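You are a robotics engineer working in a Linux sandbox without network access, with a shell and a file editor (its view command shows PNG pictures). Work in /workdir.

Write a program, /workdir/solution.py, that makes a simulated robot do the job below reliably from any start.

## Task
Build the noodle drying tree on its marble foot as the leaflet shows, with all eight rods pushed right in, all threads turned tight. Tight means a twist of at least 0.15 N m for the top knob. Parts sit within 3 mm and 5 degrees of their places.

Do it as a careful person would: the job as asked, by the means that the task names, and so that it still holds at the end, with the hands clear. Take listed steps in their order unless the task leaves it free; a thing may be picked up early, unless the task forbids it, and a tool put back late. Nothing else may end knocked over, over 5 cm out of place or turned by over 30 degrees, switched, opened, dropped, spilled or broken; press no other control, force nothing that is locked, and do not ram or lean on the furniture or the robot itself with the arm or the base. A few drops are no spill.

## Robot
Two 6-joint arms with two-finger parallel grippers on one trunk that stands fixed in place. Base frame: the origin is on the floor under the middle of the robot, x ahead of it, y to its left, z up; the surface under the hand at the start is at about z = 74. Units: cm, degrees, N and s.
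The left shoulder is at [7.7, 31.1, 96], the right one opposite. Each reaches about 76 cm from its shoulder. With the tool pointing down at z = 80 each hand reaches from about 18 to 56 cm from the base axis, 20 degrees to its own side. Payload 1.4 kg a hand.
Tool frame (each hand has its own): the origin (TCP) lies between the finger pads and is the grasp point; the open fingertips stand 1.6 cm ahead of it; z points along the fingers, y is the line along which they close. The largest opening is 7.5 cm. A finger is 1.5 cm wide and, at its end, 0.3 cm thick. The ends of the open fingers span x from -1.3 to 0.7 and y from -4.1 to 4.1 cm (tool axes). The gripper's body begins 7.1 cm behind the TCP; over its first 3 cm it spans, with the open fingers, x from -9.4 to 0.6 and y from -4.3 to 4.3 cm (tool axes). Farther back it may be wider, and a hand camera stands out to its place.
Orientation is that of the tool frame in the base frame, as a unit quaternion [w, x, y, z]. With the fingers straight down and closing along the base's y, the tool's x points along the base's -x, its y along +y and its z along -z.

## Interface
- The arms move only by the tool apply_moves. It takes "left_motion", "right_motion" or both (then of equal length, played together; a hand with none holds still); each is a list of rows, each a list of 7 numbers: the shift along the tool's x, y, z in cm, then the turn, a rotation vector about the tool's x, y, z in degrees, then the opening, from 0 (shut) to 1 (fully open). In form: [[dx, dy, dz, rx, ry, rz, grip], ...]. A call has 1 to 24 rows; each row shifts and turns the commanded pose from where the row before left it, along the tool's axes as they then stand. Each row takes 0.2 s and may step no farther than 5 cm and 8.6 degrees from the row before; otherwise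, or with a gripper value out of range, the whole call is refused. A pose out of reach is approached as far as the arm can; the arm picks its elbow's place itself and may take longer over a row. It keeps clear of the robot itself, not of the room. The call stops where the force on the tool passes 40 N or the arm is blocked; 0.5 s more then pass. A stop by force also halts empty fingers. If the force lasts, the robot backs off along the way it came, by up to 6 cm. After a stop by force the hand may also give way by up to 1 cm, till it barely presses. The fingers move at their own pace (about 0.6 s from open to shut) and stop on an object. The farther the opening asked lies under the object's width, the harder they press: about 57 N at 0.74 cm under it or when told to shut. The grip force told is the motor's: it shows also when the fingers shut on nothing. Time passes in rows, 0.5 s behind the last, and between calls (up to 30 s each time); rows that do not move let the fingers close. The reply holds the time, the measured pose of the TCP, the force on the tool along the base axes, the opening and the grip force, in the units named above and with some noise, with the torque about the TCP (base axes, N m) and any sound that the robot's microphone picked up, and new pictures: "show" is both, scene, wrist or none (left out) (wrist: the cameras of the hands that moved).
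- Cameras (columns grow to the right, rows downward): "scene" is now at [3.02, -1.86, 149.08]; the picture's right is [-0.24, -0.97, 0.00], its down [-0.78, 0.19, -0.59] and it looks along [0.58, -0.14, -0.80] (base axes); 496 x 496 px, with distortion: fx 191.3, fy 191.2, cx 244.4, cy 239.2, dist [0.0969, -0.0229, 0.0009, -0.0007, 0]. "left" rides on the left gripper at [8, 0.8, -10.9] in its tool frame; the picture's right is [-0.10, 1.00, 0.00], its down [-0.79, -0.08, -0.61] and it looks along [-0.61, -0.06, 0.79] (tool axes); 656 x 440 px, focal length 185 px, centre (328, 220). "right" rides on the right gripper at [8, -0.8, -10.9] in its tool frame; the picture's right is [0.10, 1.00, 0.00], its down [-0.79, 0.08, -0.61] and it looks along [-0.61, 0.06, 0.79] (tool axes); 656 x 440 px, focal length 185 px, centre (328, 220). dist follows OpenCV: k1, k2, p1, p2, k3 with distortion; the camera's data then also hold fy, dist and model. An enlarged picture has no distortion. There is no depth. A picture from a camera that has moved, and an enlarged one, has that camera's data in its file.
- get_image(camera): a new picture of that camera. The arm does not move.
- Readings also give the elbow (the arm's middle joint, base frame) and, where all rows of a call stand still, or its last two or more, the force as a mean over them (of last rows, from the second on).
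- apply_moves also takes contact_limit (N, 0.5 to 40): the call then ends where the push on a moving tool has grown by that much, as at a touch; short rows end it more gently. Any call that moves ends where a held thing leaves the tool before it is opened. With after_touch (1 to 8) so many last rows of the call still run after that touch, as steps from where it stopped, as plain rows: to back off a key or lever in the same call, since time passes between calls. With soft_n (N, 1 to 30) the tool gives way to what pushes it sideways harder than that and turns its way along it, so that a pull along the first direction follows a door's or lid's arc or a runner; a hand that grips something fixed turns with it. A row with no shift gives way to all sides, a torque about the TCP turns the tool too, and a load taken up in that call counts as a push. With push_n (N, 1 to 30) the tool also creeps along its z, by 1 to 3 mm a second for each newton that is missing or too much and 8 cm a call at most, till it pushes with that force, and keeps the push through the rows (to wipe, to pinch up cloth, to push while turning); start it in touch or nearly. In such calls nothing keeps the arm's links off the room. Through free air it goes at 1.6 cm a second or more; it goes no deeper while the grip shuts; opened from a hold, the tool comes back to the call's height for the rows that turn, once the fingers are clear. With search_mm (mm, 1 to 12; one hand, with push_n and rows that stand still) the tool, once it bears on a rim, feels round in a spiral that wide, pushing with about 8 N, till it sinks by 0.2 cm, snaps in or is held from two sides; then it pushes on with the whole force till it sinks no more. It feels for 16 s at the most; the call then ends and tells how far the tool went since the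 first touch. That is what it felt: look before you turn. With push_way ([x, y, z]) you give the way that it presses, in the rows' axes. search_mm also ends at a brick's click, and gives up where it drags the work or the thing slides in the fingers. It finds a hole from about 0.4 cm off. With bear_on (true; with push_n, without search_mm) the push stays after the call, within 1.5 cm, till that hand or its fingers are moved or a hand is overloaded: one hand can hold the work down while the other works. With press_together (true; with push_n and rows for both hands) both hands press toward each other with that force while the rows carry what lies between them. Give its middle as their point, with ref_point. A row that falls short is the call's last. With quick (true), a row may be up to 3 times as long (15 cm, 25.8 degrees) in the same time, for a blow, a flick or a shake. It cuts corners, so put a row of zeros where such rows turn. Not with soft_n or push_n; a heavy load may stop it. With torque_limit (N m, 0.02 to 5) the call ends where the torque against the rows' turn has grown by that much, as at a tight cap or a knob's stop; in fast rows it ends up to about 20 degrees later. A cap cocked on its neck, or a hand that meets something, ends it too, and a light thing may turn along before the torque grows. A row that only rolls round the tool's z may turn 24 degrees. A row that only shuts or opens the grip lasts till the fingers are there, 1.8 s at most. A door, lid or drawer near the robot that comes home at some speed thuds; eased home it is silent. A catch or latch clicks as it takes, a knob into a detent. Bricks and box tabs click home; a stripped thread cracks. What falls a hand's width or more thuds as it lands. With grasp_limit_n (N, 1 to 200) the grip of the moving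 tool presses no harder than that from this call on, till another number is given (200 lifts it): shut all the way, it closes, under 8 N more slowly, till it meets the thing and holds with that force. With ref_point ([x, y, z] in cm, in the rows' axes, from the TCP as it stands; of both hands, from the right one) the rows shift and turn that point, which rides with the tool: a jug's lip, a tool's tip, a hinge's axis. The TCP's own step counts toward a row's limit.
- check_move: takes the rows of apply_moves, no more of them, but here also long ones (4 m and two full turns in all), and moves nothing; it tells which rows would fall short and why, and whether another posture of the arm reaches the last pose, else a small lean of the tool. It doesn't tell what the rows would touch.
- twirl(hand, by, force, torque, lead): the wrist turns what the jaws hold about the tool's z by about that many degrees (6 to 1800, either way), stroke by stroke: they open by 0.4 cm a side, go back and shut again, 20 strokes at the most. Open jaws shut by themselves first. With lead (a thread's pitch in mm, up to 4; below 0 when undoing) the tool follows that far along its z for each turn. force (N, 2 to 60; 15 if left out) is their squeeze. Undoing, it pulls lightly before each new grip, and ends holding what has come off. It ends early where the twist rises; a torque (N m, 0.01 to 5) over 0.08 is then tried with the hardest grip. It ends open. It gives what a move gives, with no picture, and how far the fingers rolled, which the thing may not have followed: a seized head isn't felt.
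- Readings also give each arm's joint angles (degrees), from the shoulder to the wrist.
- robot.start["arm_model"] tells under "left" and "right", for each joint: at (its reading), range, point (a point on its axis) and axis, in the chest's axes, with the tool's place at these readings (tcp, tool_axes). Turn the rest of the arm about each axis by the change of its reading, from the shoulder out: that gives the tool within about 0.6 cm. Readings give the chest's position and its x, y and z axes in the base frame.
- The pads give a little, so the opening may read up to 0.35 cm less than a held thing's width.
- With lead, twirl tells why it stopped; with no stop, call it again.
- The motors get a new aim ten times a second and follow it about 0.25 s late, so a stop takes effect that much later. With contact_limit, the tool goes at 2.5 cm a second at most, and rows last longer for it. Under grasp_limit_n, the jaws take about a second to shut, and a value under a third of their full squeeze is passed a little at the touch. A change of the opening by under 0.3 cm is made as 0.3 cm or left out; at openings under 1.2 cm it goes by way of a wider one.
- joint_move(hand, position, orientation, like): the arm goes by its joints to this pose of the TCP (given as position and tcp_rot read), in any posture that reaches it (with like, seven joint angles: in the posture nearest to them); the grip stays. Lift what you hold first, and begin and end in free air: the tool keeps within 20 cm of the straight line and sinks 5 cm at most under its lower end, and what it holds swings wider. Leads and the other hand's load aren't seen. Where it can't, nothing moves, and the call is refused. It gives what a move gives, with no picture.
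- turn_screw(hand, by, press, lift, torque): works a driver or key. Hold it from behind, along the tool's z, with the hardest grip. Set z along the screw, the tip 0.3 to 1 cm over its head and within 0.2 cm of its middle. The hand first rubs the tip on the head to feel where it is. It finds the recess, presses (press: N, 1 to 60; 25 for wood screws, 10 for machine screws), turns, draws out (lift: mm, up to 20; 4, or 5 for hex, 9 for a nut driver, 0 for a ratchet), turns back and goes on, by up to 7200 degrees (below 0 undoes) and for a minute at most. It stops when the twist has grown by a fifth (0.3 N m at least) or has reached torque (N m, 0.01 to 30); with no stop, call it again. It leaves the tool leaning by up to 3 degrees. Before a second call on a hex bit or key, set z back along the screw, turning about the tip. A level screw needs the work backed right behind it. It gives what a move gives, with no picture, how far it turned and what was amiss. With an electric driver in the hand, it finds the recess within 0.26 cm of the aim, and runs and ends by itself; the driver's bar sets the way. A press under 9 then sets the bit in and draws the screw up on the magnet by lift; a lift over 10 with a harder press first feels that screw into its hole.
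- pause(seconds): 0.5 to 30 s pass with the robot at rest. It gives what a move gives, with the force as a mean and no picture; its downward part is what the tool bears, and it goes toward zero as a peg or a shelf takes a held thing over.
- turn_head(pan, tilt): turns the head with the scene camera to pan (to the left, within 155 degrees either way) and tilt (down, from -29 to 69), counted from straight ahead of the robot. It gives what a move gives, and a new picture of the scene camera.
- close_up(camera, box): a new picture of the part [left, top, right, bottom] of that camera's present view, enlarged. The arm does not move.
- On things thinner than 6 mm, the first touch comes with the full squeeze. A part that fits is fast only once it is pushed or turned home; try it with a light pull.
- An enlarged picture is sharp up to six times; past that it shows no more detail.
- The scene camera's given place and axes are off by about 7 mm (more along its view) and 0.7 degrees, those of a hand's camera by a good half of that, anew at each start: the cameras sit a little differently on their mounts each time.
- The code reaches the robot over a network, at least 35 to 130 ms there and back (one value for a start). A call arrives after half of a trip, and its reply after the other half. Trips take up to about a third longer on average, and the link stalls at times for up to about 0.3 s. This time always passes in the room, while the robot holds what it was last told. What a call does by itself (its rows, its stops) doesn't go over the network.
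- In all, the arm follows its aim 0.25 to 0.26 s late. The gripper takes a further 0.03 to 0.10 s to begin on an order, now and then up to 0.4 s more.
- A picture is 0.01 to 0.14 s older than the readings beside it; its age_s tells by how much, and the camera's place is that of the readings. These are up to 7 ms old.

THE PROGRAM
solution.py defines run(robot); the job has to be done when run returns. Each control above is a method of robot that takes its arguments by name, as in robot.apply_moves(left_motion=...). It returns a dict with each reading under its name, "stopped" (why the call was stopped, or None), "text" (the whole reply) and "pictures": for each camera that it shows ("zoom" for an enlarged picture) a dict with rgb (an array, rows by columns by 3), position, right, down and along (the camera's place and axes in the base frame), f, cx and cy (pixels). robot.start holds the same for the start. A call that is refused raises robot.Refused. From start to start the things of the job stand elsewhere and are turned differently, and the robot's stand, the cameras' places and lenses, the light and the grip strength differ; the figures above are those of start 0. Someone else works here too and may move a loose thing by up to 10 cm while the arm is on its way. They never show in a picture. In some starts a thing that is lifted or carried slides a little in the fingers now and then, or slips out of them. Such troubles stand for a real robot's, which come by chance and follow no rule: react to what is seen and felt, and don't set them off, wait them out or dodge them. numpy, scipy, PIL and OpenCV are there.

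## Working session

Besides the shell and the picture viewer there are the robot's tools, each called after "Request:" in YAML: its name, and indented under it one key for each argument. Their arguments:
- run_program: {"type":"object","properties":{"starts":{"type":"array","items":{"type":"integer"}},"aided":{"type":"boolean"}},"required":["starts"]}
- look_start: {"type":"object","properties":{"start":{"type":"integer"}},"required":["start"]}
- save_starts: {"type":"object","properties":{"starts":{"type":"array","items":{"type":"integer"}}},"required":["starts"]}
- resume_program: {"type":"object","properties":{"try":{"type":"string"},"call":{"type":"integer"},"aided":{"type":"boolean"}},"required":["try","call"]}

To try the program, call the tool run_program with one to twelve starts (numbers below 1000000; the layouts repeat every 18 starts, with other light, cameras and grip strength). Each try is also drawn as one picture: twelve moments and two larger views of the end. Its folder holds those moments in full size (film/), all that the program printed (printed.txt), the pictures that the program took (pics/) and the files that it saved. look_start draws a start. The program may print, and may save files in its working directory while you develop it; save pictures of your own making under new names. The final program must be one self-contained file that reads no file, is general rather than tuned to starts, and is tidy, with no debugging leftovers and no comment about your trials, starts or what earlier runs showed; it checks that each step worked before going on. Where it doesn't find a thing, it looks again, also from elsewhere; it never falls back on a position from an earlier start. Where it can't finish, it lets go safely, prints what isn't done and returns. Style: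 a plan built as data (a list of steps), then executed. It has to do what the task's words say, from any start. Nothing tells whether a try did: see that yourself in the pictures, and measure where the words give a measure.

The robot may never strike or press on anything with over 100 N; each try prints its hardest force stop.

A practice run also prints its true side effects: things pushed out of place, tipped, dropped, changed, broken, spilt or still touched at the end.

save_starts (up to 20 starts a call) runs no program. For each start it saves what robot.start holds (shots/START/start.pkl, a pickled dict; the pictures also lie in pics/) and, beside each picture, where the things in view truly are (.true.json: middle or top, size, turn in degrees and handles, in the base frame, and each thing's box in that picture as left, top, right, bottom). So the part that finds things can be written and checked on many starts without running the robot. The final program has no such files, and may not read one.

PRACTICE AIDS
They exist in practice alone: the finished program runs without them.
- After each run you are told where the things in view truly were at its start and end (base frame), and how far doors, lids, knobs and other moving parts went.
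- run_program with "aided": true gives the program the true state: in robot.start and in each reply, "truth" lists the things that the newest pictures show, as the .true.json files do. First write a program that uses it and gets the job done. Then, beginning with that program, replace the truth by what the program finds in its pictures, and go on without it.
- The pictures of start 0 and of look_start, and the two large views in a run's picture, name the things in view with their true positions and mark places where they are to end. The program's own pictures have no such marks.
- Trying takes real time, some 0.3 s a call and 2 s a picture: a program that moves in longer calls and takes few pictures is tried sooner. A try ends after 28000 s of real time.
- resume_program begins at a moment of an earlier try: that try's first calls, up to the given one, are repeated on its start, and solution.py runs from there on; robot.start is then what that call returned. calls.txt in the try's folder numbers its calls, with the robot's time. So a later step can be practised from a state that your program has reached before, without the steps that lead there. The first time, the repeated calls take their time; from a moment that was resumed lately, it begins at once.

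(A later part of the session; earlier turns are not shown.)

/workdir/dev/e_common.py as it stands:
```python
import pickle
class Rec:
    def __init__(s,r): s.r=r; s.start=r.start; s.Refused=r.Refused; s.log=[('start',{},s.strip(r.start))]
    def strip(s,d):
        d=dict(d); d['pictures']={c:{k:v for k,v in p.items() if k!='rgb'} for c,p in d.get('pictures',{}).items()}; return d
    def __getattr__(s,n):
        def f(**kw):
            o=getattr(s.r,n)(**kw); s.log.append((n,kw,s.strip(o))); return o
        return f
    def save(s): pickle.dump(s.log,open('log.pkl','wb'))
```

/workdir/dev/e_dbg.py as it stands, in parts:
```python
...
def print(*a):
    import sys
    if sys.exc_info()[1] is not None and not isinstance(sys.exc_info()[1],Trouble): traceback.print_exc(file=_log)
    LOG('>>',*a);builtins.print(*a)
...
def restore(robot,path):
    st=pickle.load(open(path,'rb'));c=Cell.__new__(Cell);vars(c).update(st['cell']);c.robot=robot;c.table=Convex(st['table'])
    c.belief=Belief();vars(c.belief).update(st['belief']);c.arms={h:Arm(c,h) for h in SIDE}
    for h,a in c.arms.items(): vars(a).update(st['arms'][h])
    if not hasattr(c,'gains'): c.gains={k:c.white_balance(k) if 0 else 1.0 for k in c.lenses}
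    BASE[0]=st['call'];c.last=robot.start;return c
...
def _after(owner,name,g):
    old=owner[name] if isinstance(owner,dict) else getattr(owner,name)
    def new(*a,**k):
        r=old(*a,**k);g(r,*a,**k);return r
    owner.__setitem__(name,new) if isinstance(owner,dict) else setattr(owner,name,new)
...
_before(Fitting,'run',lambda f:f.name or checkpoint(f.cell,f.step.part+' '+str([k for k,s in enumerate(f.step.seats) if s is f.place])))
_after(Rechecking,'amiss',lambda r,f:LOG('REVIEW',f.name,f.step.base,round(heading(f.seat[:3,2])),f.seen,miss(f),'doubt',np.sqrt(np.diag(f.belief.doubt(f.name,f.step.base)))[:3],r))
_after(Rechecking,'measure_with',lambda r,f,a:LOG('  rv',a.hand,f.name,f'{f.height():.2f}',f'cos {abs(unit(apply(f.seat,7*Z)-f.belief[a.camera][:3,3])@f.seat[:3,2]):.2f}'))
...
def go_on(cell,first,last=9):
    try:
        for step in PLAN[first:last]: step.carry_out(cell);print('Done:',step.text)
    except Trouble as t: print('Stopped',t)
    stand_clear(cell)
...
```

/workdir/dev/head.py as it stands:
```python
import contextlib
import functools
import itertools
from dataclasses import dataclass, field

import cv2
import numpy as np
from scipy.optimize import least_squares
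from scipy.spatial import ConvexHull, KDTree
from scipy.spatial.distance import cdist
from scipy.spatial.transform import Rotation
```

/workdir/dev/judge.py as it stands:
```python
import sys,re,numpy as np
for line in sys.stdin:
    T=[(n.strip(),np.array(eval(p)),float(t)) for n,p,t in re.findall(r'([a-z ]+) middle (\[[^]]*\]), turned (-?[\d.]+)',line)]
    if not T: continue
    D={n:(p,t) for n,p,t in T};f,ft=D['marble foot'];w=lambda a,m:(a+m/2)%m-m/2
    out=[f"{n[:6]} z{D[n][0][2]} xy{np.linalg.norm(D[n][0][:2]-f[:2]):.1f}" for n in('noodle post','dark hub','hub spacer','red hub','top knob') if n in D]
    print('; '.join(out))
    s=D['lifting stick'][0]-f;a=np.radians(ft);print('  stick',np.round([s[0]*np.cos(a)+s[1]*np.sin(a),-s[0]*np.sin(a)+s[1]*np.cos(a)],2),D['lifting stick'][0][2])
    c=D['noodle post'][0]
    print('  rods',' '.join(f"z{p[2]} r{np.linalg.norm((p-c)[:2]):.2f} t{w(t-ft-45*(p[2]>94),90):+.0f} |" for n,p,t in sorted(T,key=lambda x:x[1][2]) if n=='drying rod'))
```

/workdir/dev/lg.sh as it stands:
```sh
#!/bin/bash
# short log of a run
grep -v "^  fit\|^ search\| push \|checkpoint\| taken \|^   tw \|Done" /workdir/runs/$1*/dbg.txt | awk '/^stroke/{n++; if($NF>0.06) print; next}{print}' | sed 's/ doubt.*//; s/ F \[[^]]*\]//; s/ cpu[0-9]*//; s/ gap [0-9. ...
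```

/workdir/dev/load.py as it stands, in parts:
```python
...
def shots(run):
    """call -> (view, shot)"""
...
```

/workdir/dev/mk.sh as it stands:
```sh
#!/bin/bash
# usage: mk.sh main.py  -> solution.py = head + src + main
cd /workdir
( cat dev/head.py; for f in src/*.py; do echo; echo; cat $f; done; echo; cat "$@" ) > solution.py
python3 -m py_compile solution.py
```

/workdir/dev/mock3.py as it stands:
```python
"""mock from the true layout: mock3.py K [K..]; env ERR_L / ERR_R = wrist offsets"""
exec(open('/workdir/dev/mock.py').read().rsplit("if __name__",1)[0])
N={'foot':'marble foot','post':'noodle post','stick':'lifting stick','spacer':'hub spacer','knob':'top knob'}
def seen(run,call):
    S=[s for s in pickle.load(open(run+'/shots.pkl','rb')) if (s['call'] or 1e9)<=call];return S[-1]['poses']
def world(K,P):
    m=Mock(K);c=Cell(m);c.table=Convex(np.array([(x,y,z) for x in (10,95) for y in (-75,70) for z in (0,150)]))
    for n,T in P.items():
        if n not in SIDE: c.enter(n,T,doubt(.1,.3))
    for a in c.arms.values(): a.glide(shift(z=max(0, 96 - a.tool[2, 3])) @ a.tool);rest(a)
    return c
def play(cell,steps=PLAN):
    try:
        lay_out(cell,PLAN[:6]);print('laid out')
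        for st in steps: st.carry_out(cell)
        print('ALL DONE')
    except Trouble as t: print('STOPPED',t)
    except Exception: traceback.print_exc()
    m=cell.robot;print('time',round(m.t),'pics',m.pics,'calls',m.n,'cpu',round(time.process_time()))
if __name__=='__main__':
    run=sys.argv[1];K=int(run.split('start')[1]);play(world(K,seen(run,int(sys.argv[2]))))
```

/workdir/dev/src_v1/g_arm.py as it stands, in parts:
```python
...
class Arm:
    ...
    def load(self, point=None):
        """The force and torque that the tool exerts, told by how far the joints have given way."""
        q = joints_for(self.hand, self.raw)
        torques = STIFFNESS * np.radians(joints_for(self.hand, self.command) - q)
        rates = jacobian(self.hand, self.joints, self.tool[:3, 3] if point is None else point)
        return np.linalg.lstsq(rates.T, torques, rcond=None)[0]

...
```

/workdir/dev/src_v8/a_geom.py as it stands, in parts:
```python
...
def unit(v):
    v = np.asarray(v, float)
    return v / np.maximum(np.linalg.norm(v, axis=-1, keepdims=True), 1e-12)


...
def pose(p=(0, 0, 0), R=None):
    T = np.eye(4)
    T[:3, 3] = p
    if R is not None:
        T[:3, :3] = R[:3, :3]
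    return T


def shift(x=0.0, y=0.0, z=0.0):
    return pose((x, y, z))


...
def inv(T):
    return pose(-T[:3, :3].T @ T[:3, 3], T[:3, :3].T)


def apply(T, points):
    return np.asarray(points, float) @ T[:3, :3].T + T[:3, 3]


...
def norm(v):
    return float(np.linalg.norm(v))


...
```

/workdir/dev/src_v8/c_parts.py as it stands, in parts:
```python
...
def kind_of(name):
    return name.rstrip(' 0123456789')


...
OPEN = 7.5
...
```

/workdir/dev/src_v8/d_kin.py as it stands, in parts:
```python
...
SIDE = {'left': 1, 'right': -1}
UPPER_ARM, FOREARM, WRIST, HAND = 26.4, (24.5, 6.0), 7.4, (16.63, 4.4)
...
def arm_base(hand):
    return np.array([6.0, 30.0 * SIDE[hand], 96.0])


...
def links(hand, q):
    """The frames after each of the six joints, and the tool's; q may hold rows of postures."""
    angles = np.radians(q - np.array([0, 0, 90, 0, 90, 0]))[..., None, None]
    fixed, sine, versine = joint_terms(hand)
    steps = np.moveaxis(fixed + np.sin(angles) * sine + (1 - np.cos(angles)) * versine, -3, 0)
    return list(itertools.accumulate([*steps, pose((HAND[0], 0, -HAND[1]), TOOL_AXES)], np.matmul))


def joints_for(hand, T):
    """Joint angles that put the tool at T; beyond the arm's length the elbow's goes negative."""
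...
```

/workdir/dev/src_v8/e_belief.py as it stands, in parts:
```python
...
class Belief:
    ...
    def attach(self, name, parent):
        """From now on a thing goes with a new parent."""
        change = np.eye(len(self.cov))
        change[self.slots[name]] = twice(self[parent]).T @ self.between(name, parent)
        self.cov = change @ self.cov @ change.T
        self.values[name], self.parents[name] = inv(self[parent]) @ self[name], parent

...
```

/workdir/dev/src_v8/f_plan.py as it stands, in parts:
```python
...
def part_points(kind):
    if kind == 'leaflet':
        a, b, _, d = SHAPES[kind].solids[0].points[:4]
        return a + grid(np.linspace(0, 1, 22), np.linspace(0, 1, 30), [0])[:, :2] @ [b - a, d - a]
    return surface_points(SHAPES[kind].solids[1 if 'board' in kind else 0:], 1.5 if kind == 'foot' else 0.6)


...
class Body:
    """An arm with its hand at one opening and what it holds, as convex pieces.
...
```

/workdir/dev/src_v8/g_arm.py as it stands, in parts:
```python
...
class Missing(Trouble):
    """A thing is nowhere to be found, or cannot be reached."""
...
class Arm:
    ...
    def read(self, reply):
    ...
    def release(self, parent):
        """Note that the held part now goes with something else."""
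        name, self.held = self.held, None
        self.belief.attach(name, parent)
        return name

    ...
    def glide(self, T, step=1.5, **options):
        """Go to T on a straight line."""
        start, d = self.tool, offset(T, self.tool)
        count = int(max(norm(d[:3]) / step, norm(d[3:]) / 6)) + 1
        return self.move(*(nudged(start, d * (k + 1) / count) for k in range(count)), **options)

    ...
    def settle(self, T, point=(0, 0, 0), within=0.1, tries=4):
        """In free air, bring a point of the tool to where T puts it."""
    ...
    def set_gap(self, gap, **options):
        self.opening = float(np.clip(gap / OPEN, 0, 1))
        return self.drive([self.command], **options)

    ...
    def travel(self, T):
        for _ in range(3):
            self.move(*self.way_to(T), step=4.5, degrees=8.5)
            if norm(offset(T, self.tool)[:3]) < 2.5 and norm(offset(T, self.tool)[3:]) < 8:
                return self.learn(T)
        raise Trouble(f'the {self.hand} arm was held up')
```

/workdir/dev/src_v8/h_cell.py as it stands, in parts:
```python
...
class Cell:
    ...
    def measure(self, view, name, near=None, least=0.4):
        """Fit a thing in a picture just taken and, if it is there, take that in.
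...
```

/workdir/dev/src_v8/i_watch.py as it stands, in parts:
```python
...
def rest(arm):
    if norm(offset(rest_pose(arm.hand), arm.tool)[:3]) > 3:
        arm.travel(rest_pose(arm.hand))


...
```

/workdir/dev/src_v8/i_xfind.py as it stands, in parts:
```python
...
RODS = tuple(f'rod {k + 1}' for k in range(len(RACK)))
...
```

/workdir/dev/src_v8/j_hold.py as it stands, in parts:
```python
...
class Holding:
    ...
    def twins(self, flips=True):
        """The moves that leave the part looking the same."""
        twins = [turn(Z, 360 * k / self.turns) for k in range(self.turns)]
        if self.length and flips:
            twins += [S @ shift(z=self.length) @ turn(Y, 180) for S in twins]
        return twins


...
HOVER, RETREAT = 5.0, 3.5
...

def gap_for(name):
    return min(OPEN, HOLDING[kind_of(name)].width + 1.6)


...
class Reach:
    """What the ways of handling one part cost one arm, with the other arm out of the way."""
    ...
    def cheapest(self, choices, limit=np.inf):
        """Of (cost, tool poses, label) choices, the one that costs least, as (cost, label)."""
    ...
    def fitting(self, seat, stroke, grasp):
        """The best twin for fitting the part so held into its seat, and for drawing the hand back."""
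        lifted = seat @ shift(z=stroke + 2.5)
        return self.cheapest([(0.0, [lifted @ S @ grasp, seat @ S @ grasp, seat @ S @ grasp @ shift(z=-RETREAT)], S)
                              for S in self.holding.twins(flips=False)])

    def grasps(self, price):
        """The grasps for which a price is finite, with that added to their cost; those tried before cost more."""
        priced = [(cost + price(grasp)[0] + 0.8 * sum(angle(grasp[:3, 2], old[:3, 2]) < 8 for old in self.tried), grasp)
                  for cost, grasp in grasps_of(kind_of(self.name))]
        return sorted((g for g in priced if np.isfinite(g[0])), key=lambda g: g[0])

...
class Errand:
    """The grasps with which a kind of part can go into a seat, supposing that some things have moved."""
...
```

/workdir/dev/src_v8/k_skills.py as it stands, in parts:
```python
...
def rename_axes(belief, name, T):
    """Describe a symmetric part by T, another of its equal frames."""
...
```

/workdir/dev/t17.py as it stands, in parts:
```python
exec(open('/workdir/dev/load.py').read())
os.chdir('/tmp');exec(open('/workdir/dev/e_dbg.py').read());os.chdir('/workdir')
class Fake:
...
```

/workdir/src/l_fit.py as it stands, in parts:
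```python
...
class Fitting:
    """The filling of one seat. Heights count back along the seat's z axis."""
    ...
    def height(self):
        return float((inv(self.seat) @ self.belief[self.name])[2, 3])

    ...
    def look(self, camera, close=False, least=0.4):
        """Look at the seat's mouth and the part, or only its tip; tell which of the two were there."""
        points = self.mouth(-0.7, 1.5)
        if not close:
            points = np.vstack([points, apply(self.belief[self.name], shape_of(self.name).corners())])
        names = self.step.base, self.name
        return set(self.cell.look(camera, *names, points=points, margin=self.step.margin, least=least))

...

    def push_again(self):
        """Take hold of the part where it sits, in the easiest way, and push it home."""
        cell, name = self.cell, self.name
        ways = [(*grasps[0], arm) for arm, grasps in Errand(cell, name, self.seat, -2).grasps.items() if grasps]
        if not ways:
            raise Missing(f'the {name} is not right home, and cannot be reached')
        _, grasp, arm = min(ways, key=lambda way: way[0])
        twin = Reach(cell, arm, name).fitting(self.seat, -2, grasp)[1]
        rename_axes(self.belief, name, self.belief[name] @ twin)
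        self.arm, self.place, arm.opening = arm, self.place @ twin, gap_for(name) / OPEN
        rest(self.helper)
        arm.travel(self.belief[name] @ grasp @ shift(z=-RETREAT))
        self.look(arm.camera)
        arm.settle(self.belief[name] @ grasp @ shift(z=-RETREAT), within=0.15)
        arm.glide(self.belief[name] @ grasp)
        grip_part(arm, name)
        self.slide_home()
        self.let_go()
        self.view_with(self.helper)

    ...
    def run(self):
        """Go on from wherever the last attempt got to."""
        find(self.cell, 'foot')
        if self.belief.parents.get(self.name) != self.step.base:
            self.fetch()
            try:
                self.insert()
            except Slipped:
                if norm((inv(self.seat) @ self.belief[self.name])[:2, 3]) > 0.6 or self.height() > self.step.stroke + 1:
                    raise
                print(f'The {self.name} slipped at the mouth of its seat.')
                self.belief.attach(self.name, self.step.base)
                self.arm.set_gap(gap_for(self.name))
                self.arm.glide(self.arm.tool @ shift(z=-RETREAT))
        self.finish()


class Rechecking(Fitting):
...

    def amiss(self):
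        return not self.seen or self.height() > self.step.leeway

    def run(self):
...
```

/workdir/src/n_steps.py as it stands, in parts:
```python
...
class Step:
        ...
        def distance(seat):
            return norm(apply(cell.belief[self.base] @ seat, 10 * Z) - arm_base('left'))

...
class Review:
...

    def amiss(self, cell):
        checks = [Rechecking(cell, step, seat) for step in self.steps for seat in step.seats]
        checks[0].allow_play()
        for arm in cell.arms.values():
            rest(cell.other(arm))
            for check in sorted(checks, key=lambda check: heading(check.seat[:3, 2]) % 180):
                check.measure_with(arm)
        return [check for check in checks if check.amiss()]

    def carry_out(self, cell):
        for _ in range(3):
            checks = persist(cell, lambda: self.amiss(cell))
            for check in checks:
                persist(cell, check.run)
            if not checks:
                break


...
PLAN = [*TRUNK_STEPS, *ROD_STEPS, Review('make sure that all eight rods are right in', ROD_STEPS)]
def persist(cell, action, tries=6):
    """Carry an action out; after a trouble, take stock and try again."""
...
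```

```bash
cd /workdir; grep "^TAKE" runs/03[026]_start*/dbg.txt | grep "rod" | awk '{for(i=1;i<=NF;i++) if($i=="cost") c=$(i+1); if(c>2.3) print}' | cut -c1-140; cat > dev/cl.py <<'EOF'
"""clearances at fitting: cl.py RUN CALL(of a shot) HAND"""
exec(open('/workdir/dev/mock3.py').read().rsplit("if __name__",1)[0])
run=sys.argv[1];S=pickle.load(open(run+'/shots.pkl','rb'))
hand=sys.argv[3]
for s in S:
    if s['call'] and int(sys.argv[2])<=s['call']<=int(sys.argv[2])+int(sys.argv[4]):
        P=s['poses'];T=P[hand];b=Body(hand,2.6);fr=links(hand,joints_for(hand,T));out=[]
        for g,(link,solids,w) in enumerate(b.groups):
            for k,so in enumerate(solids):
                for n,p in P.items():
                    if n in SIDE: continue
                    d=so.distance(apply(inv(fr[link])@p,part_points(kind_of(n)))).min()
                    if d<2.5: out.append((round(float(d),1),g,k,n))
        print(s['call'],T[:3,3],T[:3,2],T[:3,0],[o for o in sorted(out)][:14])
EOF
python3 dev/cl.py runs/036_start24 557 right 30
```

```text
runs/030_start25/dbg.txt:TAKE c412 cpu111 rod 1 right cost 2.32 [-1.21  0.    5.68] skew 0 lean 105
runs/030_start26/dbg.txt:TAKE c523 cpu120 rod 1 right cost 3.02 [-0.96  0.    4.2 ] skew 0 lean 130
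runs/032_start20/dbg.txt:TAKE c404 cpu103 rod 8 left cost 2.62 [-1.21  0.    5.68] skew 0 lean 105
runs/032_start27/dbg.txt:TAKE c660 cpu159 rod 8 left cost 2.61 [1.08 0.   8.12] skew 0 lean -60
runs/032_start28/dbg.txt:TAKE c608 cpu171 rod 1 right cost 3.38 [-1.21  0.    5.68] skew 0 lean 105
runs/032_start30/dbg.txt:TAKE c418 cpu106 rod 7 left cost 2.90 [-1.1   0.    4.41] skew 0 lean 118
runs/032_start30/dbg.txt:TAKE c549 cpu136 rod 1 right cost 2.79 [-1.1   0.    4.41] skew 0 lean 118
runs/032_start30/dbg.txt:TAKE c657 cpu162 rod 8 left cost 2.31 [1.08 0.   8.12] skew 0 lean -60
runs/036_start24/dbg.txt:TAKE c534 cpu140 rod 1 right cost 4.02 [-0.96  0.    4.2 ] skew 0 lean 130
runs/036_start24/dbg.txt:TAKE c652 cpu163 rod 8 left cost 2.38 [1.08 0.   8.12] skew 0 lean -60
runs/036_start31/dbg.txt:TAKE c400 cpu109 rod 1 left cost 3.16 [-1.21  0.    4.68] skew 0 lean 105
runs/036_start31/dbg.txt:TAKE c615 cpu163 rod 8 left cost 2.59 [1.25 0.   7.39] skew 0 lean -95
runs/036_start32/dbg.txt:TAKE c531 cpu129 rod 8 right cost 3.23 [-0.96  0.    4.2 ] skew 0 lean 130
runs/036_start32/dbg.txt:TAKE c621 cpu152 rod 1 left cost 2.83 [1.21 0.   7.82] skew 0 lean -75
runs/036_start33/dbg.txt:TAKE c534 cpu154 rod 7 right cost 2.59 [-1.1   0.    4.41] skew 0 lean 118
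runs/036_start34/dbg.txt:TAKE c423 cpu130 rod 2 left cost 2.34 [-1.1   0.    5.41] skew 0 lean 118
runs/036_start41/dbg.txt:TAKE c706 cpu200 rod 1 left cost 2.75 [1.21 0.   6.32] skew 0 lean -75
runs/036_start47/dbg.txt:TAKE c502 cpu139 rod 4 left cost 2.67 [-1.1   0.    4.41] skew 0 lean 118
runs/036_start47/dbg.txt:TAKE c617 cpu164 rod 1 left cost 2.92 [1.21 0.   7.82] skew 0 lean -75
557 [58.63  -7.959 97.454] [ 0.94   0.262 -0.219] [-0.295  0.946 -0.135] [(0.9, 0, 0, 'rod 1'), (0.9, 0, 1, 'rod 1'), (0.9, 0, 4, 'rod 1'), (0.9, 0, 5, 'rod 1'), (0.9, 0, 6, 'rod 1'), (1.0, 0, 2, 'rod 1'), (2.2, 0, 2, 'red hub'), (2.2, 0, 3, 'red hub'), (2.2, 0, 6, 'red hub'), (2.2, 0, 7, 'red hub'), (2.3, 0, 3, 'rod 1'), (2.3, 0, 7, 'rod 1'), (2.4, 0, 1, 'red hub'), (2.4, 0, 5, 'red hub')]
558 [58.64  -7.992 97.441] [ 0.94   0.262 -0.219] [-0.295  0.946 -0.136] [(0.9, 0, 0, 'rod 1'), (0.9, 0, 4, 'rod 1'), (0.9, 0, 5, 'rod 1'), (0.9, 0, 6, 'rod 1'), (1.0, 0, 1, 'rod 1'), (1.0, 0, 2, 'rod 1'), (2.2, 0, 2, 'red hub'), (2.2, 0, 3, 'red hub'), (2.2, 0, 6, 'red hub'), (2.2, 0, 7, 'red hub'), (2.3, 0, 3, 'rod 1'), (2.3, 0, 7, 'rod 1'), (2.4, 0, 1, 'red hub'), (2.4, 0, 5, 'red hub')]
569 [53.222 -7.076 98.484] [ 0.944  0.253 -0.213] [-0.284  0.949 -0.133] [(0.2, 0, 0, 'red hub'), (0.3, 0, 1, 'red hub'), (0.6, 0, 4, 'red hub'), (0.8, 0, 5, 'red hub'), (0.9, 0, 2, 'red hub'), (1.1, 0, 0, 'rod 1'), (1.2, 0, 6, 'red hub'), (1.3, 0, 4, 'rod 1'), (1.5, 0, 1, 'rod 1'), (1.5, 0, 4, 'knob'), (1.5, 0, 5, 'knob'), (1.6, 0, 5, 'rod 1'), (1.6, 0, 6, 'knob'), (2.1, 0, 0, 'knob')]
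570 [53.233 -7.072 98.435] [ 0.944  0.252 -0.212] [-0.284  0.949 -0.134] [(0.2, 0, 0, 'red hub'), (0.3, 0, 1, 'red hub'), (0.6, 0, 4, 'red hub'), (0.7, 0, 5, 'red hub'), (1.0, 0, 2, 'red hub'), (1.1, 0, 6, 'red hub'), (1.3, 0, 0, 'rod 1'), (1.4, 0, 4, 'rod 1'), (1.5, 0, 4, 'knob'), (1.5, 0, 5, 'knob'), (1.5, 0, 6, 'knob'), (1.7, 0, 1, 'rod 1'), (1.7, 0, 5, 'rod 1'), (2.0, 0, 0, 'knob')]
584 [53.404 -6.917 98.357] [ 0.941  0.26  -0.217] [-0.293  0.947 -0.133] [(0.0, 0, 0, 'red hub'), (0.1, 0, 1, 'red hub'), (0.6, 0, 4, 'red hub'), (0.7, 0, 5, 'red hub'), (0.8, 0, 2, 'red hub'), (0.9, 0, 0, 'rod 1'), (1.0, 0, 6, 'red hub'), (1.2, 0, 4, 'rod 1'), (1.3, 0, 1, 'rod 1'), (1.3, 0, 4, 'knob'), (1.3, 0, 5, 'knob'), (1.4, 0, 5, 'rod 1'), (1.4, 0, 6, 'knob'), (2.0, 0, 0, 'knob')]
585 [53.426 -6.936 98.336] [ 0.941  0.26  -0.217] [-0.292  0.947 -0.134] [(0.1, 0, 0, 'red hub'), (0.2, 0, 1, 'red hub'), (0.5, 0, 4, 'red hub'), (0.6, 0, 5, 'red hub'), (0.8, 0, 2, 'red hub'), (0.9, 0, 0, 'rod 1'), (1.0, 0, 6, 'red hub'), (1.3, 0, 4, 'rod 1'), (1.4, 0, 1, 'rod 1'), (1.4, 0, 4, 'knob'), (1.4, 0, 5, 'knob'), (1.5, 0, 5, 'rod 1'), (1.5, 0, 6, 'knob'), (2.1, 0, 0, 'knob')]
```

```bash
cd /workdir; cat src/m_screw.py; cat src/i_xfind.py
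```

```text
# ---------------------------------------------------------------- screwing the knob on

PITCH, THREAD = 0.12, 0.7    # in cm: a turn, and all of the thread
SNUG, TIGHT = 0.07, 0.25     # N m beyond what the motors tell while the knob runs free
SQUEEZE, MOST_SQUEEZE = 19, 36


@dataclass
class Swing:
    """A stroke of an arm about an upright axis: its clockwise degrees, where it starts, the grasp."""
    span: int
    start: int
    arm: Arm
    grasp: np.ndarray


def longest_swing(cell, arm, axis, grasp, heights):
    """The longest stroke that an arm can make with a grasp, at each of these heights."""
    reach, free = Reach(cell, arm, 'knob'), np.ones(72, bool)
    for height in heights:
        poses = [axis @ shift(z=height) @ turn(Z, 5 * k) @ grasp for k in range(72)]
        free &= np.array([arm.spare(T) > 6 for T in poses])
        free &= reach.body.clearances([joints_for(arm.hand, T) for T in poses], reach.room) > 1.0
    best, count = (0, 0), 0
    for k, flag in enumerate(np.r_[free, free]):
        count = count + 1 if flag else 0
        best = max(best, (count, k))
    return Swing(5 * (best[0] - 1), 5 * best[1], arm, grasp)


class Screwing(Fitting):
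    """The knob is set on the stud and turned, stroke by stroke, with the hand swinging round it.

    The squeeze is kept so low that the fingers would slip before the twist could harm the thread.
    """

    def __init__(self, *arguments):
        super().__init__(*arguments)
        self.swing, self.twists = None, [0.0]

    def choose_twin(self):
        swing = longest_swing(self.cell, self.arm, self.seat, inv(self.arm.grip), (THREAD, self.step.stroke + 2.5))
        self.swing = Swing(max(swing.span, 0), 0, self.arm, swing.grasp)
        return turn(Z, swing.start) if self.swing.span else super().choose_twin()

    def slide_home(self):
        """Start the thread under a light push."""
        rest(self.helper)
        close_on(self.arm, self.name, SQUEEZE)
        span = self.swing.span
        self.push([self.at(THREAD, turn(Z, -a)) for a in np.linspace(0, span, 2 + span // 7)], 2)
        return self.height() < THREAD + 0.2

    def hand_at(self, height, degrees):
        return self.seat @ shift(z=max(height, 0)) @ turn(Z, self.swing.start - degrees) @ self.swing.grasp

    def stroke_angle(self):
        """How far into its stroke the hand is."""
        middle = self.swing.span / 2
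        return middle - rotvec(self.arm.tool @ inv(self.hand_at(0, middle)))[2]

    def sweep(self, height, degrees):
        """Swing the hand round the stud to an angle of its stroke."""
        begin = self.stroke_angle()
        angles = np.linspace(begin, degrees, 2 + int(abs(degrees - begin) / 7.2))[1:]
        self.arm.move(*(self.hand_at(height, a) for a in angles))

    def draw_back(self, height):
        self.arm.set_gap(gap_for(self.name))
        self.sweep(height, self.swing.span / 2)
        self.arm.glide(self.arm.tool @ shift(z=-RETREAT))

    def let_go(self):
        self.swing.grasp = inv(self.arm.grip)
        self.arm.move(self.arm.tool)
        self.arm.release(self.step.base)
        self.draw_back(THREAD)

    def twist(self):
        """The twist with which the knob holds against the hand, less what the joints' friction shows."""
        arm = self.arm
        self.twists.append((arm.torque + np.cross(arm.tool[:3, 3] - self.seat[:3, 3], arm.force) / 100)[2])
        return self.twists[-1] - np.clip(np.median(self.twists), 0, 0.1)

    def take_hold(self, height):
        """Bring the hand that can make the longest strokes round the knob."""
        grasps = [shift(z=2.1) @ aimed((0, 0, 0), 0, lean) @ shift(x=0.3) for lean in (50, 40, 60, 70)]
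        swings = [longest_swing(self.cell, arm, self.seat, grasp, (0, THREAD))
                  for grasp in grasps for arm in (self.arm, self.helper)]
        self.swing = max(swings, key=lambda swing: swing.span + 15 * (swing.arm is self.arm))
        self.arm = arm = self.swing.arm
        rest(self.helper)
        arm.opening = gap_for(self.name) / OPEN
        arm.travel(self.hand_at(height, self.swing.span / 2) @ shift(z=-RETREAT))
        self.look(arm.camera)
        arm.glide(self.hand_at(height, self.swing.span / 2))
        arm.bias = np.zeros(6)

    def stroke(self, height, angles, squeeze, enough):
        """Turn the knob from angle to angle till it holds with enough twist; gives the last twist."""
        self.sweep(height, angles[0])
        close_on(self.arm, self.name, squeeze)
        for degrees in angles[1:]:
            self.sweep(height, degrees)
            twist = self.twist() if self.arm.grips(self.name) else 2 * SNUG
            if twist > enough or not self.arm.grips(self.name):
                break
        self.arm.set_gap(gap_for(self.name) - 0.7)
        return twist

    def tighten(self, height):
        """Run the knob down in long strokes, and tighten it in short ones; tell whether it came tight."""
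        self.take_hold(height)
        span, twist, squeeze, tight = self.swing.span, 0.0, SQUEEZE, False
        while not tight and squeeze < MOST_SQUEEZE:
            if twist > SNUG:
                squeeze += 3
                twist = self.stroke(height, span / 2 + np.arange(-21, 22, 7), squeeze, TIGHT)
                tight = twist > TIGHT
            else:
                twist = self.stroke(height, np.linspace(0, span, 2 + span // 30), squeeze, SNUG)
                height -= PITCH * self.stroke_angle() / 360
                squeeze += 2 * (height < -0.2)
        self.draw_back(height)
        return tight

    def finish(self):
        height = self.check(THREAD, 0)
        for rounds in range(3):
            tight = self.tighten(min(height, THREAD))
            self.bring_helper()
            height = self.check(0, THREAD)
            if tight and height < self.step.leeway + 0.06 * rounds:
                return
        raise Missing('the knob did not come tight')
# ---------------------------------------------------------------- finding things on the table

PARTS = ('stick', 'red hub', 'dark hub', 'knob', 'post', 'spacer')
RODS = tuple(f'rod {k + 1}' for k in range(len(RACK)))
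REACHED = np.array([(14, -76), (80, 58)])
FARTHEST = 66    # no part is looked for farther ahead than this
BLIND_SPOT = np.array([20, -30, TABLE])    # the plate hides the table's near edge from the head
LEAST_MARK = {'rod': 0.45, 'post board': 0.45, 'post': 0.5}


def scene_from_above(cell):
    """All of the table that the arms reach, from the scene camera's enlarged pictures."""
    for arm in cell.arms.values():
        rest(arm)
    points = grid(np.arange(14, 72, 2.0), np.arange(-76, 60, 2.0), [TABLE + 1])
    pixels, size = cell.pixels('scene camera', points)
    pixels, side = pixels[within(pixels, 0, size, 0)], size[0] // SHARP_ZOOM + 1
    tiles = np.unique((pixels - pixels.min(axis=0)) // (side - 9), axis=0)
    lows = np.clip(pixels.min(axis=0) + tiles * (side - 9) - 4, 0, size - side).astype(int)
    return view_from_above([cell.zoom('scene camera', low, low + side) for low in lows], *REACHED)


def take_in(cell, view, name, T):
    """Enter a thing that shows at T in a picture."""
    kind, standing = kind_of(name), name in STANDING
    if standing:
        height = TABLE - shape_of(name).corners()[:, 2].min()
        level_pose = frame((*T[:2, 3], height), Z, T[:3, 0])
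        cell.enter(name, level_pose, doubt((5, 5, 0.05), (0.1, 0.1, 20)))
    else:
        drop = cell.room().drop(apply(T, part_points(kind)))
        drop, height = (drop, 0.15) if abs(drop) < 0.8 else (0, 0.6)
        cell.enter(name, shift(z=-drop) @ T, lying_doubt(kind, T, 5, height, tilt_doubt(kind, T), 20))
    if not cell.measure(view, name, (T, lying_doubt(kind, T, 0.1, 0.4, tilt_doubt(kind, T) / 2, 1)), 0.2):
        cell.enter(name, T, lying_doubt(kind, T, 0.7, 0.5, tilt_doubt(kind, T), 4))


def spot(cell, plan, name, sharp=None):
    """Search a view from above for a thing, and enter it if it is there."""
    kind, guesses = kind_of(name), [cell.belief[name]] if sharp and cell.knows(name) else []
    cell.forget(name)
    for view in filter(None, (plan, sharp)):
        cell.prepare(view, name)
    for other in set(cell.things) - plan.crossed:
        cross_out(plan, other, cell.belief[other])
        plan.crossed.add(other)
    places = plan.at_level(np.indices(plan.size)[:, ::8, ::8].T, TABLE)
    allowed = (cell.table.distance(places) < -2.5) & ((places[..., 0] < FARTHEST) | (kind == 'leaflet'))
    mark, T = search(plan, kind, cv2.resize(np.uint8(allowed), plan.size) > 0, cell.room(), sharp, guesses)
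    cell.note_search(plan, sharp, name, mark, T)
    if mark < LEAST_MARK.get(kind, 0.55):
        return False
    take_in(cell, sharp or plan, name, T @ turn(Z, 180) if kind == 'post board' and T[0, 1] < 0 else T)
    cell.unsure.add(name)
    return True


def note_clutter(cell, plan, top):
    """Big things on the table that are no part of the job, and bear none, are kept clear of as well."""
    patches, parts = top & ~plan.tint('green'), np.zeros_like(top)
    for name in cell.things:
        if name in STANDING:
            patches &= ~footprint(plan, name, cell.belief[name], 2 * int(SCALE))
        else:
            parts |= footprint(plan, name, cell.belief[name], 0)
    patches = cv2.morphologyEx(np.uint8(patches), cv2.MORPH_OPEN, np.ones((int(9 * SCALE),) * 2))
    labels = cv2.connectedComponents(patches)[1]
    patches[np.isin(labels, np.unique(labels[parts]))] = 0
    stride = int(2 * SCALE)
    patches = cv2.dilate(patches, np.ones((int(5 * SCALE),) * 2))[::stride, ::stride]
    places = plan.at_level(np.argwhere(patches)[:, ::-1] * stride, TABLE)
    cell.furniture = np.vstack([TRUNK, places + 2 * Z, places + 5 * Z])


def survey(cell):
    """Find the table, the foot, the boards, the leaflet and the parts with the scene camera."""
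    plan = scene_from_above(cell)
    top = table_top(plan)
    if top.mean() < 0.2:
        raise Trouble('the table was not found')
    rim = plan.at_level(cv2.convexHull(np.argwhere(top[::4, ::4])[:, ::-1].astype(np.int32))[:, 0] * 4, TABLE)
    behind_plate = PLATE.hides(np.eye(4), rim * (1, 0, 1) - X / 2, plan.camera[:3, 3], 0.2)
    rim = np.vstack([rim, rim[behind_plate] - 6 * X])
    cell.table = Convex(np.vstack([rim - 50 * Z, rim + 50 * Z]))
    for name in STANDING:
        spot(cell, plan, name)
    for name, slot in zip(RODS, RACK if cell.knows('rod board') else ()):
        cell.prepare(plan, name)
        _, mark, T = sighting(plan, 'rod', cell.belief['rod board'] @ slot)
        if mark > 0.33:
            take_in(cell, plan, name, frame(T[:3, 3], T[:3, 2], Z))
    for name in PARTS:
        spot(cell, plan, name)
    note_clutter(cell, plan, top)


def scan(cell, name, middle, radius):
    """Search the table around a place with a hand's camera."""
    points = middle + grid((-radius, radius), (-radius, radius), [0])
    for arm in sorted(cell.arms.values(), key=lambda a: norm(arm_base(a.hand) - middle)):
        if not arm.held:
            rest(cell.other(arm))
            if watch(cell, arm, np.vstack([points, [middle] * 4]), along(-Z), skip=[name], stay=0):
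                view = cell.snap(arm.camera, points)
                cell.measure_others(view, name)
                plan = view_from_above([view], middle[:2] - radius - 4, middle[:2] + radius + 4)
                return spot(cell, plan, name, sharp=view)
    return False


def inspect(cell, name):
    """Look closely at how a thing lies; tell whether it is there."""
    shape = shape_of(name)
    radius = np.linalg.norm(shape.corners() - shape.middle, axis=1).max()
    if scan(cell, name, apply(cell.belief[name], shape.middle), 0.8 * radius + 3):
        cell.unsure.discard(name)
        return True
    cell.forget(name)
    return False


def find(cell, name):
    """Make sure of where a thing is; if need be, look for it all over the table with the hands."""
    last = apply(cell.belief[name], shape_of(name).middle) if name in cell.belief.values else BLIND_SPOT
    if cell.knows(name) and (name not in cell.unsure or inspect(cell, name)):
        return
    if spot(cell, scene_from_above(cell), name) and inspect(cell, name):
        return
    if scan(cell, name, np.r_[last[:2], TABLE + 1], 13) and inspect(cell, name):
        return
    places = grid((20, 37, 54), np.arange(-56, 57, 16), [TABLE + 1])
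    for place in sorted(places, key=lambda p: norm(p - last) + 15 * (p[0] > 20)):
        if cell.table.distance(place) < 0 and scan(cell, name, place, 11) and inspect(cell, name):
            return
    raise Missing(f'the {name} was not found')


def calibrate(cell, arm):
    """Learn the errors of an arm and its camera by looking at the foot from three sides."""
    rest(cell.other(arm))
    cell.calibrate_hand(arm)
    bearing, seen = heading(cell.belief['foot'][:3, 3] - arm_base(arm.hand)), []
    for swing, dip in ((0, 75), (45, 45), (-45, 45)):
        corners = apply(cell.belief['foot'], shape_of('foot').corners())
        watch(cell, arm, corners, along(rot(Z * (bearing + swing)) @ rot(Y * dip) @ X), skip=['foot'], stay=0)
        seen += cell.look(arm.camera, 'foot')
    if len(seen) < 2:
        raise Lost('foot', 'the foot is not where it was')
    cell.unsure.discard('foot')
```

```bash
cd /workdir; cp -r src dev/src_v9pre; python3 - <<'EOF'
import re
def sub(path,a,b,n=1):
    s=open(path).read();assert s.count(a)>=1,(path,a);assert n==0 or s.count(a)==n,(path,a,s.count(a));open(path,'w').write(s.replace(a,b))
sub('src/j_hold.py','''def gap_for(name):''','''def drawn_back(T, seat):
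    """A tool pose drawn back from a part in its seat, but never toward what bears the part."""
    way, axis = -T[:3, 2], seat[:3, 2]
    return pose(RETREAT * unit(way - min(0, way @ axis) * axis)) @ T


def gap_for(name):''')
sub('src/j_hold.py','''        lifted = seat @ shift(z=stroke + 2.5)
        return self.cheapest([(0.0, [lifted @ S @ grasp, seat @ S @ grasp, seat @ S @ grasp @ shift(z=-RETREAT)], S)
                              for S in self.holding.twins(flips=False)])
''','''        lift = pose((stroke + 2.5) * seat[:3, 2])
        poses = [(seat @ S @ grasp, S) for S in self.holding.twins(flips=False)]
        return self.cheapest([(0.0, [lift @ T, T, drawn_back(T, seat)], S) for T, S in poses])
''')
sub('src/l_fit.py','''        self.arm.release(self.step.base)
        self.arm.set_gap(gap_for(self.name))
        self.arm.glide(self.arm.tool @ shift(z=-RETREAT))

    def insert''','''        self.arm.release(self.step.base)
        self.withdraw()

    def insert''')
sub('src/l_fit.py','''    def let_go(self):''','''    def withdraw(self):
        self.arm.set_gap(gap_for(self.name))
        self.arm.glide(drawn_back(self.arm.tool, self.seat))

    def let_go(self):''')
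sub('src/l_fit.py','''                self.belief.attach(self.name, self.step.base)
                self.arm.set_gap(gap_for(self.name))
                self.arm.glide(self.arm.tool @ shift(z=-RETREAT))
''','''                self.belief.attach(self.name, self.step.base)
                self.withdraw()
''')
sub('src/l_fit.py','''    def push_again(self):
        """Take hold of the part where it sits, in the easiest way, and push it home."""
        cell, name = self.cell, self.name
        ways = [(*grasps[0], arm) for arm, grasps in Errand(cell, name, self.seat, -2).grasps.items() if grasps]
        if not ways:
            raise Missing(f'the {name} is not right home, and cannot be reached')
        _, grasp, arm = min(ways, key=lambda way: way[0])
        twin = Reach(cell, arm, name).fitting(self.seat, -2, grasp)[1]
        rename_axes(self.belief, name, self.belief[name] @ twin)
        self.arm, self.place, arm.opening = arm, self.place @ twin, gap_for(name) / OPEN
        rest(self.helper)
        arm.travel(self.belief[name] @ grasp @ shift(z=-RETREAT))
        self.look(arm.camera)
        arm.settle(self.belief[name] @ grasp @ shift(z=-RETREAT), within=0.15)
        arm.glide(self.belief[name] @ grasp)
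''','''    def way_to_push(self):
        """The arm, grasp and twin with which the part is best taken hold of where it sits; or None."""
        stroke = self.height() - 2.5
        errand = Errand(self.cell, self.name, self.seat, stroke)
        ways = [(*grasps[0], arm) for arm, grasps in errand.grasps.items() if grasps]
        if not ways:
            return None
        _, grasp, arm = min(ways, key=lambda way: way[0])
        return arm, grasp, Reach(self.cell, arm, self.name).fitting(self.seat, stroke, grasp)[1]

    def push_again(self):
        name, way = self.name, self.way_to_push()
        if way is None:
            raise Missing(f'the {name} is not right home, and cannot be reached')
        arm, grasp, twin = way
        rename_axes(self.belief, name, self.belief[name] @ twin)
        self.arm, self.place, arm.opening = arm, self.place @ twin, gap_for(name) / OPEN
        rest(self.helper)
        arm.travel(drawn_back(self.belief[name] @ grasp, self.seat))
        self.look(arm.camera)
        arm.settle(drawn_back(self.belief[name] @ grasp, self.seat), within=0.15)
        arm.glide(self.belief[name] @ grasp)
''')
sub('src/l_fit.py','''    def amiss(self):
        return not self.seen or self.height() > self.step.leeway
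''','''    def amiss(self, pushes):
        return not self.seen or self.height() > self.leeway(pushes)
''')
sub('src/l_fit.py','''    def finish(self):
        """Make sure that the part is right home. The more pushes it has stood, the more is put down to the cameras."""
        pushes = 0
        while self.check(0, self.height()) > self.step.leeway + 0.06 * pushes:
''','''    def leeway(self, pushes):
        """The more pushes a part has stood, the more of a gap is put down to the cameras."""
        return self.step.leeway + 0.06 * pushes

    def finish(self):
        """Make sure that the part is right home."""
        pushes = 0
        while self.check(0, self.height()) > self.leeway(pushes):
''')
sub('src/m_screw.py','height < self.step.leeway + 0.06 * rounds','height < self.leeway(rounds)')
sub('src/n_steps.py','''    def amiss(self, cell):
        checks''','''    def measure(self, cell):
        checks''')
sub('src/n_steps.py','''        return [check for check in checks if check.amiss()]

    def carry_out(self, cell):
        for _ in range(3):
            checks = persist(cell, lambda: self.amiss(cell))
            for check in checks:
                persist(cell, check.run)
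            if not checks:
                break
''','''        return checks

    def carry_out(self, cell):
        for pushes in range(3):
            amiss = [check for check in persist(cell, lambda: self.measure(cell)) if check.amiss(pushes)]
            beyond_reach = [check for check in amiss if check.seen and check.way_to_push() is None]
            for check in amiss:
                if check not in beyond_reach:
                    persist(cell, check.run)
            if amiss == beyond_reach:
                break
        if beyond_reach:
            raise Missing(f'the {beyond_reach[0].name} is not right home, and cannot be reached')
''')
sub('dev/e_dbg.py',"_after(Rechecking,'amiss',lambda r,f:","_after(Rechecking,'amiss',lambda r,f,p:")
EOF
cat > dev/e_x.py <<'EOF'
def main(robot):
    d=open('/workdir/dev/which.txt').read().split()
    cell=restore(robot,f'/workdir/runs/{d[0]}/ck_{d[1]}.pkl');step=PLAN[7]
    if len(d)==2:
        used=[cell.belief[n][:3,3] for n in RODS if cell.belief.parents[n]=='red hub']
        for seat in sorted(step.seats,key=lambda s:-norm(apply(cell.belief['red hub']@s,10*Z)-arm_base('left'))):
            if min((norm((cell.belief['red hub']@seat)[:3,3]-u) for u in used),default=9)>.8: persist(cell,Fitting(cell,step,seat).run)
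    go_on(cell,8)
EOF
echo "036_start24 534" > dev/which.txt; dev/mk.sh dev/e_common.py dev/e_dbg.py dev/e_x.py
```

```text
(no output)
```

Request:
resume_program:
  try: "036_start24"
  call: 534

```text
start 24: the program ran to its end; ended at 1295 s after 198 calls; force stops 0; side effects: none; picture: runs/039_start24/film.png
truly, at the start (base frame, cm): marble foot middle [47.5, -0.2, 75.6], turned -88.0 degrees; noodle post middle [55.7, -28.2, 76.2], turned -84.0 degrees; dark hub middle [36.8, -16.0, 76.3], turned 28.0 degrees; hub spacer middle [50.3, -40.0, 76.7], turned -116.0 degrees; red hub middle [36.0, -36.5, 76.3], turned 83.0 degrees; drying rod middle [32.8, 24.6, 76.3], turned 7.0 degrees; drying rod middle [36.2, 25.0, 76.3], turned 7.0 degrees; drying rod middle [39.6, 25.4, 76.3], turned 7.0 degrees; drying rod middle [42.9, 25.8, 76.3], turned 7.0 degrees; drying rod middle [46.3, 26.2, 76.3], turned 7.0 degrees; drying rod middle [49.7, 26.6, 76.3], turned 7.0 degrees; drying rod middle [53.1, 27.0, 76.3], turned 7.0 degrees; drying rod middle [56.5, 27.4, 76.3], turned 7.0 degrees; lifting stick middle [50.1, -27.5, 76.3], turned -73.0 degrees; top knob middle [35.1, -44.4, 76.7], turned -172.0 degrees; rod board middle [44.6, 26.0, 75.1], turned -83.0 degrees
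truly, at the end (base frame, cm): marble foot middle [53.2, -2.8, 75.6], turned -85.0 degrees; noodle post middle [53.1, -2.8, 87.3], turned 5.0 degrees; dark hub middle [53.1, -2.8, 91.3], turned 95.0 degrees; hub spacer middle [53.1, -2.8, 94.3], turned -175.0 degrees; red hub middle [53.1, -2.8, 97.3], turned 140.0 degrees; drying rod middle [59.5, -7.9, 96.9], turned 53.0 degrees; drying rod middle [52.6, 5.0, 91.0], turned 2.0 degrees; drying rod middle [58.5, 3.3, 96.9], turned -44.0 degrees; drying rod middle [53.9, -10.6, 91.0], turned 7.0 degrees; drying rod middle [60.9, -2.3, 91.0], turned -87.0 degrees; drying rod middle [45.3, -3.5, 91.0], turned -83.0 degrees; drying rod middle [47.8, -9.0, 97.0], turned -39.0 degrees; drying rod middle [46.9, 2.5, 96.9], turned 47.0 degrees; lifting stick middle [48.6, -8.3, 82.0], turned 4.0 degrees; top knob middle [53.1, -2.8, 100.3], turned -154.0 degrees; post board middle [45.8, -29.5, 74.9], turned -84.0 degrees
Done: make sure that all eight rods are right in
```

```bash
cd /workdir; dev/lg.sh 039 | grep -v "^  rv"; grep "CHECK" runs/039_start24/dbg.txt | cut -c1-170;  cat dev/judge.py >/dev/null; ls runs/039_start24 | grep -v fit_
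```

```text
TAKE c534 rod 1 right cost 4.01 [-0.96 0. 4.2 ] skew 0 lean 130 L1 c568 t1021 [ 0.1 -0.02 0.72 4.55 5.59 0.57]
PUSHED AGAIN rod 1 right
 L1 c587 t1052 [0.03 0.04 0.09 2.35 1.15 0. ]
TAKE c587 rod 3 left cost 0.78 [-1.21 0. 7.82] skew 0 lean 75 L1 c616 t1101 [ 0.02 -0.05 0.18 -2.7 1.19 0.03]
TAKE c616 rod 7 left cost 0.89 [-1.21 0. 7.82] skew 0 lean 75 L1 c644 t1149 left [-0.06 0.02 0.1 2.32 1.39 0.06]
TAKE c644 rod 8 left cost 2.39 [1.08 0. 8.12] skew 0 lean -60 L1 c678 t1198 [ 0.01 0.08 -0. 2.4 -2.25 -0.01]
 rv left rod 6 0.02 cos 0.30
 rv left rod 5 0.07 cos 0.14
 rv left rod 7 0.15 cos 0.05
 rv left rod 3 0.05 cos 0.10
 rv left rod 4 -0.03 cos 0.02
 rv left rod 2 -0.00 cos 0.15
 rv left rod 8 0.12 cos 0.50
 rv left rod 1 0.09 cos 0.39
 rv right rod 6 0.03 cos 0.11
 rv right rod 5 0.07 cos 0.12
 rv right rod 7 0.09 cos 0.20
 rv right rod 3 0.04 cos 0.16
 rv right rod 4 0.06 cos 0.12
 rv right rod 2 -0.02 cos 0.01
 rv right rod 1 0.02 cos 0.04
 rv right rod 8 0.06 cos 0.05
REVIEW rod 5 dark hub 5 True [ 0.05 0.02 0.08 -1.69 -2.86 -0.09]
REVIEW rod 2 dark hub 95 True [ 0.06 0.03 -0.03 -1.18 -2.42 -0.17]
REVIEW rod 6 dark hub -175 True [ 0.06 0.01 0.02 0.64 -2.68 -0.03]
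REVIEW rod 4 dark hub -85 True [ 0.03 -0.05 0.04 1.4 -2.67 -0.02]
REVIEW rod 1 red hub -40 True [ 0.06 -0.02 0.02 1.42 -3.43 -0.25]
REVIEW rod 3 red hub 50 True [ 0.05 0.02 0.03 -2.11 -3.34 -0.02]
REVIEW rod 8 red hub 140 True [ 0.05 0.02 0.06 0.35 -3.13 -0.02]
REVIEW rod 7 red hub -130 True [ 0.06 -0.03 0.08 0.41 -3.03 0.07]
c568 t1021 cpu8 CHECK rod 1 right p [54.48 -8.98 98.5 ] F [0.6 1.7 0.3] gap 2.55 [ 0.1  -0.02  0.72  4.55  5.59  0.57] doubt [0.07 0.07 0.03]
c587 t1052 cpu11 CHECK rod 1 right p [ 57.26 -11.29  98.26] F [ 1.4 -0.3 -0.3] gap 2.58 [0.03 0.04 0.09 2.35 1.15 0.  ] doubt [0.05 0.05 0.03]
c616 t1101 cpu17 CHECK rod 3 left p [55.92  6.81 98.82] F [ 1.2 -0.5 -0.5] gap 2.58 [ 0.02 -0.05  0.18 -2.7   1.19  0.03] doubt [0.05 0.06 0.02]
c644 t1149 cpu24 CHECK rod 7 left p [44.23 -7.36 99.96] F [ 1.7 -1.4 -0.6] gap 2.58 [-0.06  0.02  0.1   2.32  1.39  0.06] doubt [0.04 0.04 0.02]
c678 t1198 cpu31 CHECK rod 8 left p [ 43.49   1.82 100.35] F [-1.4  1.7 -1. ] gap 2.55 [ 0.01  0.08 -0.    2.4  -2.25 -0.01] doubt [0.03 0.03 0.03]
calls.txt
ck_534.pkl
ck_587.pkl
ck_616.pkl
ck_644.pkl
ck_678.pkl
dbg.txt
film
film.png
log.pkl
pics
printed.txt
shots.pkl
solution.py
```

```bash
cd /workdir; dev/mk.sh dev/e_common.py dev/e_dbg.py; rm -rf dev/src_v9; cp -r src dev/src_v9; df -h /workdir | tail -1; du -sh runs
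```

```text
/dev/vda        252G  4.6G   77G   6% /
2.8G	runs
```

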